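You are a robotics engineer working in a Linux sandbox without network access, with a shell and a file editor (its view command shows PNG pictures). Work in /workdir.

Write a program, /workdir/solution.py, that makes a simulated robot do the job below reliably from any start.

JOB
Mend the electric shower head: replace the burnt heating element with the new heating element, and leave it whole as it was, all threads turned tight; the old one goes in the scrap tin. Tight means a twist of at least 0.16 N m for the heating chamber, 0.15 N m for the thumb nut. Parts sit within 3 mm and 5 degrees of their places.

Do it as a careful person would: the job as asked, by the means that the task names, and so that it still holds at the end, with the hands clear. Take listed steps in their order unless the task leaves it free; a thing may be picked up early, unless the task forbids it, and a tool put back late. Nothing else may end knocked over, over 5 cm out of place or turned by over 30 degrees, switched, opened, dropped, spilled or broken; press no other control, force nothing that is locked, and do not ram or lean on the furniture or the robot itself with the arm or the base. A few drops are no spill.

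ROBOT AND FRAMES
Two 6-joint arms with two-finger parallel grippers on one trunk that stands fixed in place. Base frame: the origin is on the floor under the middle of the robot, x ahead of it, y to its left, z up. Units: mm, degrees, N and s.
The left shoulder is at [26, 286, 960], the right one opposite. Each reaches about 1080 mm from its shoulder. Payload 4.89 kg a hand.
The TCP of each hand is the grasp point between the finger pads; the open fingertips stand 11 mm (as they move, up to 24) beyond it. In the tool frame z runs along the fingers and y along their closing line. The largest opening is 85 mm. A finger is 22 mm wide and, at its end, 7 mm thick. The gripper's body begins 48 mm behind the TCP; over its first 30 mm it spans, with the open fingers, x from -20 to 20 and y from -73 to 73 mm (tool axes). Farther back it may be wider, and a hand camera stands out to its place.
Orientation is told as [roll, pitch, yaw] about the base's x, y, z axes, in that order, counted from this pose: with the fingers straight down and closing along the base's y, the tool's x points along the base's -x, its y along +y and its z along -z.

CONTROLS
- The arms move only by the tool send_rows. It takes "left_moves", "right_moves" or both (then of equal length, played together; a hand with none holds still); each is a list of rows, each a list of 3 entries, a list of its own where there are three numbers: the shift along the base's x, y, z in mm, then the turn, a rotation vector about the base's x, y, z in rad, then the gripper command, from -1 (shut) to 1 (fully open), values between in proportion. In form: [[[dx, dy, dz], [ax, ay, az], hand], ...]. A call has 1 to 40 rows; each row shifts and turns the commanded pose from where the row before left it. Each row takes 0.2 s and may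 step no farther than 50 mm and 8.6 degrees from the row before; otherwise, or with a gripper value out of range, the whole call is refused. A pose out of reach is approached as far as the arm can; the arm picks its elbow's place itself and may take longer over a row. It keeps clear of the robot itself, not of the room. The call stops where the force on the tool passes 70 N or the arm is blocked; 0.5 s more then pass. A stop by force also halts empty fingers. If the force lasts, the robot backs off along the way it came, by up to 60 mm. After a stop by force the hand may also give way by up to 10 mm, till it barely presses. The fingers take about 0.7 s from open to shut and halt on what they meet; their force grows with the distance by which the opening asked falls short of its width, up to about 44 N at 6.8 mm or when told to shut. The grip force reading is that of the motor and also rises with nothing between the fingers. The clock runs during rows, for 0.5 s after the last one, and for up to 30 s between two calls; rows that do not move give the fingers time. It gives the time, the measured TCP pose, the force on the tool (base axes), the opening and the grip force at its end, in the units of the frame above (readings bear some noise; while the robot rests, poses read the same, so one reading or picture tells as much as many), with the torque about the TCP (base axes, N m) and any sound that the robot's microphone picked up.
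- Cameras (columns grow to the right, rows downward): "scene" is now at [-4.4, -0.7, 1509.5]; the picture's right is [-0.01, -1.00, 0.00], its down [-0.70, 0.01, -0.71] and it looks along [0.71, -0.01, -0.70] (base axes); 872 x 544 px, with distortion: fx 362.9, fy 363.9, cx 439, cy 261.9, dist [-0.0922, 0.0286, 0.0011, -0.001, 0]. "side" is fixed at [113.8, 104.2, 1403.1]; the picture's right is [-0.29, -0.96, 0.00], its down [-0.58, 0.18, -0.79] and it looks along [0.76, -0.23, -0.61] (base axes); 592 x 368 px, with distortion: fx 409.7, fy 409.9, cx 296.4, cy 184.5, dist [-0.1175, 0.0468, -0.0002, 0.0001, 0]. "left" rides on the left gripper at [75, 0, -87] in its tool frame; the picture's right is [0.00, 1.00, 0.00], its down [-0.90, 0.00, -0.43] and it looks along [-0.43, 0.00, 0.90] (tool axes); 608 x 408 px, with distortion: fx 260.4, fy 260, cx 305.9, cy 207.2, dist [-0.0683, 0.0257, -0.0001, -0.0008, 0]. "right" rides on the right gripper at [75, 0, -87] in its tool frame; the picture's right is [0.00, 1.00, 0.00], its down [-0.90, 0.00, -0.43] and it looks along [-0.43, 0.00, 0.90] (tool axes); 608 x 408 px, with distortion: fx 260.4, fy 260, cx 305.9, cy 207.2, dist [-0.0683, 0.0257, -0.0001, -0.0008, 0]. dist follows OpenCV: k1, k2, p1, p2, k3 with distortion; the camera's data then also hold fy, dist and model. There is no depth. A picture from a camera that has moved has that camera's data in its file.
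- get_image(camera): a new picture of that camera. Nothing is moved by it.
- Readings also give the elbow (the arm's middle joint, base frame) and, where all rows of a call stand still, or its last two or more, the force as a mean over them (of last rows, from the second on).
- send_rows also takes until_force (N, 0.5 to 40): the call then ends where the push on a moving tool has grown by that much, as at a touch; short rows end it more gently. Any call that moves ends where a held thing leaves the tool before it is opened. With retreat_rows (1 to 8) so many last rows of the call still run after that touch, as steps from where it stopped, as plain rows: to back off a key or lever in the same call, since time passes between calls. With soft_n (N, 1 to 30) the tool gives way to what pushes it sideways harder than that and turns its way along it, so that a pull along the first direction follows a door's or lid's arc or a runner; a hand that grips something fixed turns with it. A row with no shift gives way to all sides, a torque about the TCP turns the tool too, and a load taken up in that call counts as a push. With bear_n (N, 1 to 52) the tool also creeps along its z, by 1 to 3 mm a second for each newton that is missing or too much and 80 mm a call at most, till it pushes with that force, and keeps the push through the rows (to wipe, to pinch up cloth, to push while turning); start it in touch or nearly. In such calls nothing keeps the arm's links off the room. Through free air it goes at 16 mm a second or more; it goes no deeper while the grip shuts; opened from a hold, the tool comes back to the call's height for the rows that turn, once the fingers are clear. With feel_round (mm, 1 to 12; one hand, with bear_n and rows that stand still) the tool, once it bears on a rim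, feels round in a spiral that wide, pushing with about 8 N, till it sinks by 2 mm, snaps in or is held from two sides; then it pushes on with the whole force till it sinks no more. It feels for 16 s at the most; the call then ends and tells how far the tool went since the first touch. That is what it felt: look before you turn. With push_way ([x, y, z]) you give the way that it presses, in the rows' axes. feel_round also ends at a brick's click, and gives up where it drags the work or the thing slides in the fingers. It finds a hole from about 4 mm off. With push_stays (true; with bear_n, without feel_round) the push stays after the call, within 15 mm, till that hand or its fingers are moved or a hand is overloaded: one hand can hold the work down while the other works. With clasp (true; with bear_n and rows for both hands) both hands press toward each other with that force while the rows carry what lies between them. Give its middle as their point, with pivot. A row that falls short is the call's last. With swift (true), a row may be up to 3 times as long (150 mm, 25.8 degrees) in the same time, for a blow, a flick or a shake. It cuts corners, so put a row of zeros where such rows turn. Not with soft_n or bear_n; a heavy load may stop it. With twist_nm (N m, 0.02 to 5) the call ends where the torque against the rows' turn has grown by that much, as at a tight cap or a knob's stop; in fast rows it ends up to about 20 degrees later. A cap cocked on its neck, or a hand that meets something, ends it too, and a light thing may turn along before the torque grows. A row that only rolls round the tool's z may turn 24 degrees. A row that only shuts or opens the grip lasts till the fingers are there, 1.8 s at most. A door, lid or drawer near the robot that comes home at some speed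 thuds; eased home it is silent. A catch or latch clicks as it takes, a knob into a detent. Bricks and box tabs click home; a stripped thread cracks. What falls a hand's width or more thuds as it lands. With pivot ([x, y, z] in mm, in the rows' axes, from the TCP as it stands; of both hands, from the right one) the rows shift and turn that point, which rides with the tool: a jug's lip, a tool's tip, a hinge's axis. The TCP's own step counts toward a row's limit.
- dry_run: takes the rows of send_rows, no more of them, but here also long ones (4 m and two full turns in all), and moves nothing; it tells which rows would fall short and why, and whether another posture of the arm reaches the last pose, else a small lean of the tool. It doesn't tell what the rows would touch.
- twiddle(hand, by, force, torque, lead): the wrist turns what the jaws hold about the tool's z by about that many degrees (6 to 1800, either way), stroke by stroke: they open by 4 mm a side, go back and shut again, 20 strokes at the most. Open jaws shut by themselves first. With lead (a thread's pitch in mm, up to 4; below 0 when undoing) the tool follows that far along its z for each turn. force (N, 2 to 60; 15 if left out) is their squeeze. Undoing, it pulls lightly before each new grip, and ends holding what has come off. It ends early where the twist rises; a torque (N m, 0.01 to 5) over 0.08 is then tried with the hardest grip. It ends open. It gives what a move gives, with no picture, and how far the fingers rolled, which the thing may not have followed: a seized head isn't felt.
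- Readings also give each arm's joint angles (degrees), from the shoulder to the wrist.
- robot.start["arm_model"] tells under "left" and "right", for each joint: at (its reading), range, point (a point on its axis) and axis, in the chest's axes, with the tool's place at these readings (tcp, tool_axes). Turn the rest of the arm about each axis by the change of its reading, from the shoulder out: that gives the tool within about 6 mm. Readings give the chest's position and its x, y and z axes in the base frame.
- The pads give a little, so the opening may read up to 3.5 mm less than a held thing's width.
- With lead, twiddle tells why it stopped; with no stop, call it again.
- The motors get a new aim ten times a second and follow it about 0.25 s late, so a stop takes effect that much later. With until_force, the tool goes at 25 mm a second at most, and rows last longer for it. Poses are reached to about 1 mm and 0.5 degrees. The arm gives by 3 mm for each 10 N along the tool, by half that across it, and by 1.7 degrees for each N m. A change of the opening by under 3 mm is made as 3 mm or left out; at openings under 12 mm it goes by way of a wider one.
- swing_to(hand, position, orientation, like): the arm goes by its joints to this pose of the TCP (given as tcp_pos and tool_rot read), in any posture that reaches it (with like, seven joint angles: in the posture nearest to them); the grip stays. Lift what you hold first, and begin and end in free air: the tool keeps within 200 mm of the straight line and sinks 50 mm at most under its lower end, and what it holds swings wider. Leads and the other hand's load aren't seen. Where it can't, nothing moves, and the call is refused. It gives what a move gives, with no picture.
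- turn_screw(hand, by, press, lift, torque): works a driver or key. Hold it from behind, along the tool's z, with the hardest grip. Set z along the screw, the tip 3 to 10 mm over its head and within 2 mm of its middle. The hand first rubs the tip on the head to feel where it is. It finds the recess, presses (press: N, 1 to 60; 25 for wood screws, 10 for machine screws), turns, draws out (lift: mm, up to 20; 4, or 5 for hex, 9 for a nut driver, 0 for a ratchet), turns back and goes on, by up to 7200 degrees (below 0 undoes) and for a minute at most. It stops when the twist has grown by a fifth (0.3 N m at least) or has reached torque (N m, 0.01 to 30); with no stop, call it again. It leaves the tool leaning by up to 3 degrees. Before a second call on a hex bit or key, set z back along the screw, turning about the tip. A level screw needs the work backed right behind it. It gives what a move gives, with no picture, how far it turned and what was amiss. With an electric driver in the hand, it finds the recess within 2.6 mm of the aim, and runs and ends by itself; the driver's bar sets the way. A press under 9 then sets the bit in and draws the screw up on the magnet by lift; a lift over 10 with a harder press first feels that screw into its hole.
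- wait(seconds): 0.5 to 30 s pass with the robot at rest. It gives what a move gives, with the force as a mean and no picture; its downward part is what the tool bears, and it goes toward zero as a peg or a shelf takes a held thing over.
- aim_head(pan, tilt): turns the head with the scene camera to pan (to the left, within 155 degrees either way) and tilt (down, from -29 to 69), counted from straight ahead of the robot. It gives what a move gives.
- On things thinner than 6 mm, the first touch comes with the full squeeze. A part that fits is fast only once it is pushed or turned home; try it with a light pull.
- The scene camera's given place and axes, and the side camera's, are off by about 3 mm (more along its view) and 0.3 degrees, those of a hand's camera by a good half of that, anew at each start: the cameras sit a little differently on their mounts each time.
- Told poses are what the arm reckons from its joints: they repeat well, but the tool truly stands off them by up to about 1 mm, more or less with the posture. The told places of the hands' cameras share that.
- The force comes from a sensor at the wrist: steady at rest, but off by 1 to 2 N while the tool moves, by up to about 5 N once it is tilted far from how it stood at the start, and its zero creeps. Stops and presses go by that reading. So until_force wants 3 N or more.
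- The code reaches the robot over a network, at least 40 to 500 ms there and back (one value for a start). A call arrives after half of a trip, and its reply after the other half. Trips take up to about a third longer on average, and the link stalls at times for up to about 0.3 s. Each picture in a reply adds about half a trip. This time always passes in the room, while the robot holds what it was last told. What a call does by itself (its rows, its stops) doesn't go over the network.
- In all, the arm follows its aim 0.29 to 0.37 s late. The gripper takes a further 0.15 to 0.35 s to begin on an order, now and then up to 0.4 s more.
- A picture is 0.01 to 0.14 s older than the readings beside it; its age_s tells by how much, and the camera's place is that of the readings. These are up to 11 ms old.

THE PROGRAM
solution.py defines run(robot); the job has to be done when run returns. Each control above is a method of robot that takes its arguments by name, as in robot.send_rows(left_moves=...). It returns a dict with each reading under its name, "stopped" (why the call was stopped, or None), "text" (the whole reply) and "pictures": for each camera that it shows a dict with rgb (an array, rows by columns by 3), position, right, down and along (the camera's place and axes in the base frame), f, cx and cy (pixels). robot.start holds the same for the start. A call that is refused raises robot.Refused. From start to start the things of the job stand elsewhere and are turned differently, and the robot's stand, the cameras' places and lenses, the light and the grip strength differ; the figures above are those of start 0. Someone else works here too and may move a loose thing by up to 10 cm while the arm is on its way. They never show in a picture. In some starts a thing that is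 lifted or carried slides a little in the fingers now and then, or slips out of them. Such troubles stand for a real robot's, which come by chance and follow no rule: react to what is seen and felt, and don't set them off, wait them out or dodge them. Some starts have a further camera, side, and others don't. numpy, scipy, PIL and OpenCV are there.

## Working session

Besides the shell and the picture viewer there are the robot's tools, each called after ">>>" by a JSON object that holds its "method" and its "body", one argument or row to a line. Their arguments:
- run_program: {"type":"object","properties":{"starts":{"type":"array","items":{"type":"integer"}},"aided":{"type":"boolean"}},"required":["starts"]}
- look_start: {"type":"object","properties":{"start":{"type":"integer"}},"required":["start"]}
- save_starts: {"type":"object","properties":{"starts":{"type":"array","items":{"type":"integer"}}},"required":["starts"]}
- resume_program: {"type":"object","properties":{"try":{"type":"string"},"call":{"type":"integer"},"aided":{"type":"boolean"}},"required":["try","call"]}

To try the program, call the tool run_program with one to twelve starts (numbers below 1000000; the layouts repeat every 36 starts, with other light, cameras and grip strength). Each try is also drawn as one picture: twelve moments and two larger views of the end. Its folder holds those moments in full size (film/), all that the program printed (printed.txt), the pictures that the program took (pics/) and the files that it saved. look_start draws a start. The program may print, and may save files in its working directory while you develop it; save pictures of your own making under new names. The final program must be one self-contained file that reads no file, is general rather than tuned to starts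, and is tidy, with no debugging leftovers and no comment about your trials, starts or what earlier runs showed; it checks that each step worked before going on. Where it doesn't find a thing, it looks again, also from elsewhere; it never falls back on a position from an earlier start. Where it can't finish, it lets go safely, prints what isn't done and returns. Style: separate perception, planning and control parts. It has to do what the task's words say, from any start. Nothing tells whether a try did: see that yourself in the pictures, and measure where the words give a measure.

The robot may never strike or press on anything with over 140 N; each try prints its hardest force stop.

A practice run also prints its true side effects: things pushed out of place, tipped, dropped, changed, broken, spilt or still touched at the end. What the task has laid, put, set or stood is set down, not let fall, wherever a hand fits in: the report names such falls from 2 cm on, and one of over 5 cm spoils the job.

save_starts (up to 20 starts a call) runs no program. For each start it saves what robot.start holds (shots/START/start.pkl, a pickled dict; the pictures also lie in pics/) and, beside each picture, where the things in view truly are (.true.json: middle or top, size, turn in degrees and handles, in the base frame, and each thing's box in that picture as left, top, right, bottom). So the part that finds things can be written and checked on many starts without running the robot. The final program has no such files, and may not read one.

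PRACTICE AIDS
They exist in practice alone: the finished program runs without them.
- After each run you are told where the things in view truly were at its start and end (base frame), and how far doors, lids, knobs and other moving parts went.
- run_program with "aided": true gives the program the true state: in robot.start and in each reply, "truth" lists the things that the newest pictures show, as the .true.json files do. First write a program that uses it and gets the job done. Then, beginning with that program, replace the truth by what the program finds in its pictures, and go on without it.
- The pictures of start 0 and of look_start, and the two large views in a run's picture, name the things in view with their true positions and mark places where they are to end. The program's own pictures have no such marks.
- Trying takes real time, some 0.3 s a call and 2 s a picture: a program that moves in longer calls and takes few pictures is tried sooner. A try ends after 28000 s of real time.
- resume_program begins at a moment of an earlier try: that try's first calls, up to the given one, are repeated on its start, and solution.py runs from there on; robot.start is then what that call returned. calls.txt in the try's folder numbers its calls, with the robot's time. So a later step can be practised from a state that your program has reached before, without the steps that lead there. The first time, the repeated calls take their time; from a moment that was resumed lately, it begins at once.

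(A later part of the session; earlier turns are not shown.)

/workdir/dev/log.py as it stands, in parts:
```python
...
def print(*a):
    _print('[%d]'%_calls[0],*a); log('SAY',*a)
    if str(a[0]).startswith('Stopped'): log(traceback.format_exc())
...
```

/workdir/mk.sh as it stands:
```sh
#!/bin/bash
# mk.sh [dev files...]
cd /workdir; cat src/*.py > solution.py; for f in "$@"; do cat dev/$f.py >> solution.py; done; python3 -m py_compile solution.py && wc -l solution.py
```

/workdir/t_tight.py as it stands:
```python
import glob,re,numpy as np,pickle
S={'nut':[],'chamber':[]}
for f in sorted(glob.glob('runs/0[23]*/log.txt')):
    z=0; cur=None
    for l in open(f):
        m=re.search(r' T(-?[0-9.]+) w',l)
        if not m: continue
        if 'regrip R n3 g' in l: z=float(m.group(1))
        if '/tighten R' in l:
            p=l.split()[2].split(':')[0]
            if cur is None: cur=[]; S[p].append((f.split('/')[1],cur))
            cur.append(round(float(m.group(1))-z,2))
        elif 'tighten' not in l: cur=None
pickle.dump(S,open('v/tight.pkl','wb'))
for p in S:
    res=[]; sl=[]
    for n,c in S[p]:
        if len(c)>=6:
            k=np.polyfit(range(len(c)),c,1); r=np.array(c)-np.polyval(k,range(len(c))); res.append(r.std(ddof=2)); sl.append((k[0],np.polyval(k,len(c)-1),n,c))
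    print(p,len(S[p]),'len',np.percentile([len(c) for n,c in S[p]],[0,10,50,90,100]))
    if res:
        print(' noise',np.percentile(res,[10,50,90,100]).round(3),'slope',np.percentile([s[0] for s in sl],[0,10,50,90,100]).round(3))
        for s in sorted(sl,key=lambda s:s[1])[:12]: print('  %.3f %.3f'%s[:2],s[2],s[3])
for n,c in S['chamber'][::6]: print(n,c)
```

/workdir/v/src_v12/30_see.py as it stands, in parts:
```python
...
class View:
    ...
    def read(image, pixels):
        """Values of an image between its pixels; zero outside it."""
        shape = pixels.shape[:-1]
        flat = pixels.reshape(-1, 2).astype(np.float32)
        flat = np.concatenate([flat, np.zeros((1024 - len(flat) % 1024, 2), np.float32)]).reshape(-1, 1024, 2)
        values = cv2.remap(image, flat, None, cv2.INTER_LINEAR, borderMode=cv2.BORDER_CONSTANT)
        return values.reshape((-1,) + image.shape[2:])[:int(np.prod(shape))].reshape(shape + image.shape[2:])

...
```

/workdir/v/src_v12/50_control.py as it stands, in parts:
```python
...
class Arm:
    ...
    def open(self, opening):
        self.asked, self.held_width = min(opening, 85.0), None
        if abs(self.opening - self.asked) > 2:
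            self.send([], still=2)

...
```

```bash
cd /workdir && sed -i "s#runs/0\[23\]\*/log.txt#runs/04*/log.txt#" t_tight.py && python3 - <<'E'
exec(open('t_tight.py').read().split('pickle.dump')[0])
for p in S:
    for n,c in S[p]: print(p,n[-3:],' '.join('%d'%round(100*x) for x in c))
E
grep -E "nut:put_on" runs/041_start620/log.txt | grep -v "tighten R" | cut -c1-200
```

```text
nut 612 9 8 10 10 12 21 15 17 19 21 23 25 21 20 21 18 16 14 12 10 6 -1 8 19 25 31 24 23 19 18 16 14 12 9 4 4 18 24 34 27
nut 613 10 12 13 17 16 20 22 24 32 32
nut 614 7 7 8 11 14 15 23 18 18 19 22 25 29 31
nut 615 11 8 10 13 14 16 21 19 21 23 24 28 25 22 22 21 19 17 16 14 11 7 4 16 25 28 27
nut 616 6 5 6 8 9 9 12 14 17 19 16 20 23 25 31 35
nut 617 8 7 11 12 14 17 16 20 27 27
nut 618 7 8 12 8 7 9 11 16 16 15 20 24 25 28 30
nut 619 17 16 18 17 19 23 27 38
nut 620 4 6 7 10 13 12 18 15 17 19 23 24 21 20 19 17 16 12 12 7 8 1 13 21 25 25 21 20 21 20 15 14 12 10 3 12 19 26 25 24 24 20 16 18 13 12 9 6 7 19 24 28 22 29
nut 621 8 10 11 12 13 16 17 18 17 24 24 28 28
nut 622 -5 4 4 5 6 6 7 15 11 13 14 23 21 20 23 29 27
nut 623 7 9 10 12 13 16 15 16 21 23 25 24 24 18 18 16 15 11 10 4 0 2 15 22 25 23 21 18 19 17 14 11 5 3 -3 11 20 29 22 27
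chamber 612 18 17 23 27 30
chamber 613 13 19 21 22 29 29
chamber 614 18 21 25 28
chamber 615 16 20 24 27 30
chamber 616 16 21 24 26 28
chamber 617 20 20 23 28 27
chamber 618 14 17 21 23 28 27
chamber 619 14 15 19 24 25
chamber 620 18 21 23 28 28
chamber 621 18 20 24 27
chamber 622 17 20 23 27 28
chamber 623 17 22 23 29 30
326 641 nut:put_on/over_head R n9 d[-98.1,48.9,116.1] w[0,0,18] g0 > p[677.5,-121.7,898.3] y-179 F[0.2,0.6,-0.6] T0.01 w25.2
327 642 nut:put_on/over_head R n1 d[-1.4,0.2,0.0] g0 > p[676.1,-121.2,898.0] y-179 F[0.2,-0.1,-0.3] T0.02 w25.2
328 PIC d052 right nut:put_on/over_head
329 644 nut:put_on/lower_into_place R n3 g0 > p[676.1,-121.2,897.9] y-179 F[0.4,-0.1,-0.3] T0.02 w25.2
330 644 nut:put_on/lower_into_place R n1 d[0.0,0.2,-3.3] g0 unti=6.0 > p[676.3,-121.3,894.6] y-179 F[-0.1,0.0,0.1] T0.02 w25.2
331 646 nut:put_on/lower_into_place R n1 d[0.0,0.0,-5.0] g0 > p[676.1,-121.2,889.8] y-179 F[-0.3,0.3,0.2] T0.01 w25.2
332 648 nut:put_on/lower_into_place R n8 d[0.0,0.0,-19.0] g0 unti=4.0 > p[675.9,-121.2,880.1] y-179 F[0.2,0.2,0.7] T0.04 w25.2 TOUCH
333 653 nut:put_on/lower_into_place/catch_thread R n24 w[0,0,-332] g0 bear=4.0 twis=0.11 > p[675.8,-121.1,878.9] y-152 F[0.4,-0.4,5.4] T0.04 w25.2
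334 655 nut:put_on/lower_into_place/catch_thread R n4 d[0.0,0.0,1.5] g0 > p[675.8,-121.2,879.0] y-151 F[0.3,0.3,0.6] T-0.01 w25.2
335 656 nut:put_on/lower_into_place/catch_thread R n4 d[0.0,0.0,1.5] g0 > p[675.8,-121.2,879.0] y-151 F[0.5,0.4,-2.6] T0.00 w25.2
336 658 nut:put_on/lower_into_place/catch_thread R n4 d[0.0,0.0,1.5] g0 > p[675.7,-121.0,880.0] y-151 F[0.8,1.4,-6.1] T0.04 w25.2
337 659 nut:put_on/lower_into_place/catch_thread R n4 d[0.0,0.0,-2.4] g0 > p[675.7,-121.2,879.1] y-151 F[-0.4,0.0,-1.2] T0.03 w25.2
338 661 nut:put_on/screw_on/regrip R n2 g39 > p[675.7,-121.1,879.1] y-151 F[0.4,0.0,0.5] T0.00 w39.2
339 665 nut:put_on/screw_on/regrip R n16 w[0,0,332] g39 > p[676.0,-121.0,879.6] y-179 F[0.7,0.0,-0.1] T0.02 w39.2
340 666 nut:put_on/screw_on/regrip R n3 g39 > p[676.0,-121.0,879.5] y-180 F[0.3,0.1,-0.3] T0.02 w39.2
341 667 nut:put_on/screw_on/regrip/close_on R n1 d[-0.4,-0.2,-0.7] g39 unti=8.0 > p[675.9,-121.7,878.6] y-180 F[0.3,0.7,0.1] T0.01 w39.2
342 669 nut:put_on/screw_on/regrip/close_on R n2 g0 > p[675.8,-121.4,878.8] y-180 F[0.4,1.4,0.1] T0.01 w25.2
343 675 nut:put_on/screw_on R n24 d[0.0,0.0,-1.2] w[0,0,-332] g0 twis=0.11 > p[675.8,-121.2,878.1] y-151 F[0.4,0.7,-1.0] T0.00 w24.8
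344 678 nut:put_on/screw_on/regrip R n2 g39 > p[675.6,-121.1,878.9] y-151 F[0.3,0.0,-0.2] T0.01 w39.2
345 682 nut:put_on/screw_on/regrip R n16 w[0,0,332] g39 > p[675.3,-121.2,878.4] y-179 F[0.8,0.0,-0.6] T-0.01 w39.2
346 683 nut:put_on/screw_on/regrip R n3 g39 > p[675.3,-121.2,878.5] y-180 F[1.0,0.1,-0.6] T-0.01 w39.2
347 684 nut:put_on/screw_on/regrip/close_on R n1 g39 unti=8.0 > p[675.3,-121.2,878.4] y-180 F[0.6,0.4,-0.4] T0.00 w39.2
348 686 nut:put_on/screw_on/regrip/close_on R n2 g0 > p[675.3,-121.1,878.5] y-180 F[0.6,0.5,-0.8] T0.00 w25.6
349 692 nut:put_on/screw_on R n24 d[0.0,0.0,-1.2] w[0,0,-332] g0 twis=0.11 > p[675.3,-121.3,877.3] y-151 F[0.1,-0.1,-0.3] T0.02 w25.6
350 694 nut:put_on/screw_on/regrip R n2 g39 > p[675.4,-121.3,878.3] y-152 F[-0.1,-0.3,-0.5] T0.00 w39.6
351 698 nut:put_on/screw_on/regrip R n16 w[0,0,332] g39 > p[675.3,-121.3,878.3] y-179 F[0.2,0.0,-0.6] T0.00 w39.6
352 699 nut:put_on/screw_on/regrip R n3 g39 > p[675.4,-121.2,878.6] y-179 F[0.5,0.0,-0.5] T0.00 w39.6
353 700 nut:put_on/screw_on/regrip/close_on R n1 d[0.4,-0.3,-1.5] g39 unti=8.0 > p[675.3,-121.1,877.6] y-179 F[0.8,-0.1,-0.1] T0.00 w39.6
354 702 nut:put_on/screw_on/regrip/close_on R n2 g0 > p[675.4,-121.3,876.6] y-179 F[0.7,-0.4,0.4] T0.00 w26.0
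355 708 nut:put_on/screw_on R n24 d[0.0,0.0,-1.2] w[0,0,-332] g0 twis=0.11 > p[675.6,-121.2,876.1] y-152 F[0.3,0.1,-0.8] T0.00 w26.0
356 711 nut:put_on/screw_on/regrip R n2 g39 > p[675.7,-121.9,876.9] y-152 F[0.3,0.0,0.2] T0.02 w38.8
357 715 nut:put_on/screw_on/regrip R n16 w[0,0,332] g39 > p[675.4,-121.6,876.6] y-179 F[-0.1,0.3,-0.3] T0.00 w38.8
358 716 nut:put_on/screw_on/regrip R n3 g39 > p[675.5,-121.6,876.8] y-180 F[0.1,0.1,-0.1] T0.01 w38.8
359 717 nut:put_on/screw_on/regrip/close_on R n1 d[0.1,0.3,-1.3] g39 unti=8.0 > p[675.4,-121.5,875.8] y-180 F[0.0,0.1,0.0] T0.00 w38.8
360 719 nut:put_on/screw_on/regrip/close_on R n2 g0 > p[675.4,-121.3,875.8] y-180 F[-0.1,0.8,0.2] T0.01 w25.6
361 725 nut:put_on/screw_on R n24 d[0.0,0.0,-1.2] w[0,0,-332] g0 twis=0.11 > p[675.7,-121.2,875.4] y-152 F[0.4,1.0,-2.1] T-0.01 w25.6
362 728 nut:put_on/screw_on/regrip R n2 g39 > p[675.6,-121.2,876.0] y-152 F[0.0,0.3,-0.8] T0.00 w39.6
363 732 nut:put_on/screw_on/regrip R n16 w[0,0,332] g39 > p[675.9,-121.3,875.6] y-179 F[0.6,0.1,-0.3] T0.00 w39.6
364 733 nut:put_on/screw_on/regrip R n3 g39 > p[675.9,-121.3,875.6] y-179 F[0.4,0.2,-0.4] T0.00 w39.6
365 734 nut:put_on/screw_on/regrip/close_on R n1 d[0.2,-0.4,-1.5] g39 unti=8.0 > p[675.8,-121.5,874.5] y-179 F[0.4,0.0,-0.5] T0.01 w39.6
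366 736 nut:put_on/screw_on/regrip/close_on R n2 g0 > p[675.8,-121.4,874.6] y-179 F[0.6,0.6,-0.2] T-0.01 w24.8
367 742 nut:put_on/screw_on R n24 d[0.0,0.0,-1.2] w[0,0,-332] g0 twis=0.11 > p[675.6,-121.7,873.7] y-152 F[0.1,2.0,-2.4] T0.02 w24.8
368 745 nut:put_on/screw_on/regrip R n2 g39 > p[676.0,-121.8,874.2] y-152 F[0.5,0.5,-0.4] T0.02 w39.2
369 749 nut:put_on/screw_on/regrip R n16 w[0,0,332] g39 > p[676.2,-121.5,874.3] y-179 F[0.7,0.6,-0.8] T0.01 w39.2
370 750 nut:put_on/screw_on/regrip R n3 g39 > p[676.3,-121.5,874.3] y-180 F[0.3,0.5,-0.7] T0.01 w39.2
371 751 nut:put_on/screw_on/regrip/close_on R n1 g39 unti=8.0 > p[676.3,-121.5,874.3] y-180 F[0.4,0.8,-0.6] T0.00 w39.2
372 753 nut:put_on/screw_on/regrip/close_on R n2 g0 > p[676.2,-121.2,874.4] y-180 F[0.3,1.5,-0.2] T0.00 w25.6
373 756 nut:put_on/screw_on R n24 d[0.0,0.0,-1.2] w[0,0,-332] g0 twis=0.11 > p[675.8,-121.5,873.9] y6 F[-0.5,0.9,-0.4] T-0.11 w24.8 TWIST
426 840 nut:put_on/screw_on/tighten/regrip R n2 g39 > p[676.0,-121.5,874.0] y-150 F[0.1,0.6,-0.3] T0.01 w39.2
427 844 nut:put_on/screw_on/tighten/regrip R n16 w[0,0,330] g39 > p[675.9,-121.3,874.0] y-179 F[-0.1,-0.2,-0.2] T0.02 w39.2
428 846 nut:put_on/screw_on/tighten/regrip R n3 g39 > p[675.9,-121.3,874.0] y-179 F[-0.1,-0.1,-0.1] T0.02 w39.2
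429 847 nut:put_on/screw_on/tighten/regrip/close_on R n1 d[-0.0,-0.1,-1.7] g39 unti=8.0 > p[675.7,-121.3,872.0] y-179 F[-0.6,0.1,0.2] T0.01 w39.2
430 848 nut:put_on/screw_on/tighten/regrip/close_on R n2 g0 > p[675.7,-121.3,872.0] y-179 F[-0.6,0.1,0.1] T0.02 w24.8
433 853 nut:put_on/leave_fitted/let_go R n2 g41 > p[676.3,-121.4,872.3] y175 F[-0.1,0.1,-0.4] T0.00 w41.2
434 854 nut:put_on/leave_fitted/let_go/rise R n2 d[0.0,0.0,29.8] g41 > p[675.8,-121.6,902.2] y175 F[-0.2,0.0,-0.8] T0.01 w41.2
435 PIC d053 right nut:put_on/leave_fitted/see_seated
```

```bash
cd /workdir && ./mk.sh && (python3 -m pyflakes solution.py 2>&1 | head; python3 -m pycodestyle --version 2>&1 | head -1); awk 'length>120' solution.py | wc -l; awk 'length>130' solution.py | wc -l; python3 - <<'E'
import ast,re,collections
s=open('/workdir/solution.py').read(); t=ast.parse(s)
words=collections.Counter(re.findall(r'[A-Za-z_]\w*',s))
for n in ast.walk(t):
    if isinstance(n,(ast.FunctionDef,ast.ClassDef)) and words[n.name]<2: print('unused def',n.name)
    if isinstance(n,ast.Name) and isinstance(n.ctx,ast.Store) and words[n.id]<2: print('unused',n.id)
    if isinstance(n,ast.alias) and words[n.asname or n.name]<2: print('unused import',n.name)
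    if isinstance(n,ast.Attribute) and isinstance(n.ctx,ast.Store) and words[n.attr]<2: print('unused attr',n.attr)
for n in ast.walk(t):
    if isinstance(n,ast.FunctionDef):
        used={m.id for m in ast.walk(n) if isinstance(m,ast.Name) and isinstance(m.ctx,ast.Load)}
        for a in n.args.args:
            if a.arg not in used and a.arg!='self': print('unused arg',n.name,a.arg)
        for m in ast.walk(n):
            if isinstance(m,ast.Name) and isinstance(m.ctx,ast.Store) and m.id not in used and m.id!='_': print('unused local',n.name,m.id)
print([n.name for n in ast.walk(t) if isinstance(n,(ast.FunctionDef,ast.ClassDef)) and not ast.get_docstring(n) and n.end_lineno-n.lineno>5])
E
awk 'length>120 {print NR": "length}' solution.py | tr '\n' ' '
```

```text
2140 solution.py
python3.13: No module named pyflakes
python3.13: No module named pycodestyle
44
7
unused def on_level
unused arg hides eye
['_colours', '_clear', 'strokes', '__init__', '__init__', 'run', 'lay_aside', 'scrap', 'unscrew', 'put_on', 'screw_on', 'find', 'pose_over']
290: 131 355: 121 364: 126 425: 125 489: 122 494: 121 510: 125 544: 133 566: 121 643: 123 648: 126 663: 128 687: 135 776: 122 799: 127 850: 122 876: 132 877: 124 950: 128 1011: 123 1098: 142 1183: 125 1211: 122 1218: 133 1242: 128 1245: 123 1247: 123 1260: 121 1304: 123 1473: 122 1590: 125 1665: 125 1670: 124 1746: 124 1782: 122 1799: 123 1804: 129 1953: 128 1959: 129 1974: 126 1978: 133 2027: 122 2052: 124 2084: 122 
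```

```bash
cd /workdir && cp solution.py v/solution_v13.py && cp -r src v/src_v13 && grep -n '.\{121,\}' src/*.py | cut -c1-200
```

```text
src/20_things.py:156:                balls += [(*centre, size + 1.0) for centre in self.in_hand.point(ring(radius - size, height, 1 + int(radius / 3)))]
src/20_things.py:221:            posts += [post(self.head, along, 0, 14, PIPE_HEIGHT + 13) for along in (56, 70, 84, 98) if "pipe" not in but]
src/20_things.py:230:        posts += [post(self.block, 0, 0, BLOCK_SIDE * 0.71, BLOCK_BASE), post(self.block, 0, 0, BLOCK_STEP * 0.71, BLOCK_TOP)]
src/30_see.py:54:        solids = [np.concatenate([ring(radius + 1.5, z) for z in (TABLE_Z, top)]) + (x, y, 0) for x, y, radius, top in posts]
src/30_see.py:118:        peaks = (change[:, 1:-1] > change[:, :-2]) & (change[:, 1:-1] >= change[:, 2:]) & (np.abs(offsets[1:-1]) <= reach)
src/30_see.py:123:        plain = peaks[rows, best] * ramp(top, FAINT_EDGE, 4 * FAINT_EDGE) * (self.read(self.map("clear"), pixels) > 0.99)
src/30_see.py:139:            wood=hues(min(wood_hue - 6, 26), 61, 3) * ramp(tint, 0.58, 0.72) * ramp(sat, 0.76, 0.66) * ramp(val, 0.15, 0.28),
src/30_see.py:173:    links = [(half - 1, tip - 42), (half + 32, tip - 44), (half + 34, tip - 52), (max(63, half + 34), -62), (min(half - 2, 16), -62)]
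src/33_shape.py:20:            return np.stack(np.broadcast_arrays(radius * np.cos(toward + angle), radius * np.sin(toward + angle), z), -1)
src/33_shape.py:97:        facets = [Oblong(part.height, width, 2 * part.radius - sag, 2.0) for width, sag in ((4, 0.2), (9, 0.8), (14, 2.1))]
src/33_shape.py:102:PIPE = Turned(((PIPE_RADIUS, PIPE_START), (PIPE_RADIUS, PIPE_END), (0, PIPE_END)), Pose(UP * PIPE_HEIGHT, turn(LEFTWARD, 90)))
src/33_shape.py:117:BLOCK = Shape((Oblong(BLOCK_SIDE, BLOCK_SIDE, BLOCK_BASE), Oblong(BLOCK_STEP, BLOCK_STEP, BLOCK_TOP)) + SPARE.pieces, period=90)
src/33_shape.py:141:        pieces += (drum(3.8, max([SIEVE.seat] + [part.seat + part.height for part in fitted if part is not CHAMBER]), STUD_TOP - 0.5),)
src/35_find.py:88:                          np.max([edge_scores(view, sought, Spot(middle, yaw).pose, shifts, 90, 0.6) for yaw in yaws], 0))
src/35_find.py:111:        return sum(max([score - 0.35 for score, each, seen_in in found if seen_in is view and distance(each.xy, spot.xy) < 50],
src/35_find.py:162:    return fit_spot(view, with_pipe(fitted), Spot(head.xy, yaws[np.argmax(scores)])) if max(scores) > shape.like else None
src/35_find.py:188:    shift = fit_edges([view], shape, lambda shift, _: pose.shifted(shift), UP * rises[np.argmax(scores)], np.array([0.2, 0.2, 2.5]))
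src/35_find.py:189:    return shift if shift[2] > lowest - 1 and edge_scores(view, shape, pose.shifted(shift))[0] > 0.75 * shape.like else None
src/38_table.py:50:        covered = self.top & ~self.bare & (self.wood + self.floor <= 0.6 * self.seen)     # wood in deep shadow looks like floor
src/40_kin.py:36:        """Joint angles (n by 6) and the arm's joints in space for n poses. Toward one too far off, the arm is straight."""
src/45_plan.py:8:        near = posts[np.all((posts[:, :2] + posts[:, 2:3] > low[:2]) & (posts[:, :2] - posts[:, 2:3] < high[:2]), 1) & (posts[:, 3] > low[2])]
src/45_plan.py:93:        """The right hand's yaw whose poses, as poses_at(yaw) gives them, leave room, near a preferred one; and that room."""
src/45_plan.py:121:            yaw, room = self.best_yaw(partial(poses_at, grasp), self.right.opening, but=(part,), yaws=yaws, prefer=prefer)
src/45_plan.py:128:        return gaps_to_posts(centres[None], radii, np.array([[*spot.xy, part.radius, TABLE_Z + CARRY_HEIGHT + part.height]]))[0] > 10
src/45_plan.py:152:        return [grasp.over(self.layout.head.xy, CHAMBER.seat + lift, yaw) for lift in (0, 50, 100) for yaw in range(0, 360, 20)]
src/45_plan.py:155:        """Poses in which the left hand takes the pipe and leaves room for some poses of the right hand, the best first."""
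src/45_plan.py:157:        pipe, across, grip = at(heading(head.yaw), 0), at(heading(head.yaw + 90), 0), head.point(PIPE_GRIP, 0, PIPE_HEIGHT)
src/45_plan.py:170:            to_right = gaps_to_balls(balls[::2, index], radii, right_balls, np.tile(right_radii, len(right_poses))).min()
src/45_plan.py:214:        """A free place near the head, not tried before and off the way to its pipe, with the yaw to set a part down in."""
src/50_control.py:133:        """Turn the upright tool about the vertical, anticlockwise as seen from above. Returns why it stopped, or None."""
src/60_job.py:59:        """Slide the head away if a part at some place may lean on it or be hemmed in by it, and tell whether that was so."""
src/60_job.py:134:        """Find a part that is somewhere on the table, or on the spray face. What one view shows, another has to bear out."""
src/60_job.py:139:            return find_part(view.between(layout.posts()), part, tiles) or on_face and find_on_face(view, part, layout.head)
src/60_job.py:215:        """How far over its seat in the head a part is, as seen from where the hand is or else from other sides; or None."""
src/60_job.py:251:            print(f"Stopped: {error}. Not done: " + ", ".join(f"{verb} the {part.name}" for verb, part, _ in steps) + ".")
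src/60_job.py:268:        """Lift the right hand clear, with a part only if that is loose. If a way was blocked, clear the left hand away."""
src/60_job.py:273:        clear = right.aim.at_least(TABLE_Z + self.layout.tallest + HEADROOM + (self.grasp.foot[2] if self.grasp else self.HOVER))
src/60_job.py:422:        """Have the left hand hold the head, and bring the right one over it, turned so that it can go down to a part's seat."""
src/60_job.py:428:            yaw, _ = self.planner.best_yaw(lambda yaw: [grasp.over(layout.head.xy, height, yaw) for height in (over, part.seat)],
src/60_job.py:443:        """Bring the head to where both hands can work: lifted by its thumb nut if that is in reach, else slid by its pipe."""
src/60_job.py:447:        if not self.hover(with_pipe(layout.fitted), head, lambda: grasp.over(head.xy, NUT.seat + 30, self.planner.outward(head.xy))):
src/60_job.py:496:        """Lower the held part past a rim till it rests, there and at spots close by, till has_gone_in(count of tries)."""
src/60_job.py:521:        """Set down and taken afresh, a part sits true in the fingers. An element cannot stand on its blade, and is kept."""
src/60_job.py:553:            right.roll(goal - turned, step=0.5 if abs(goal) == 2 else 1.2 if abs(goal - turned) < 10 else 4.0, bear_n=5.0)
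```

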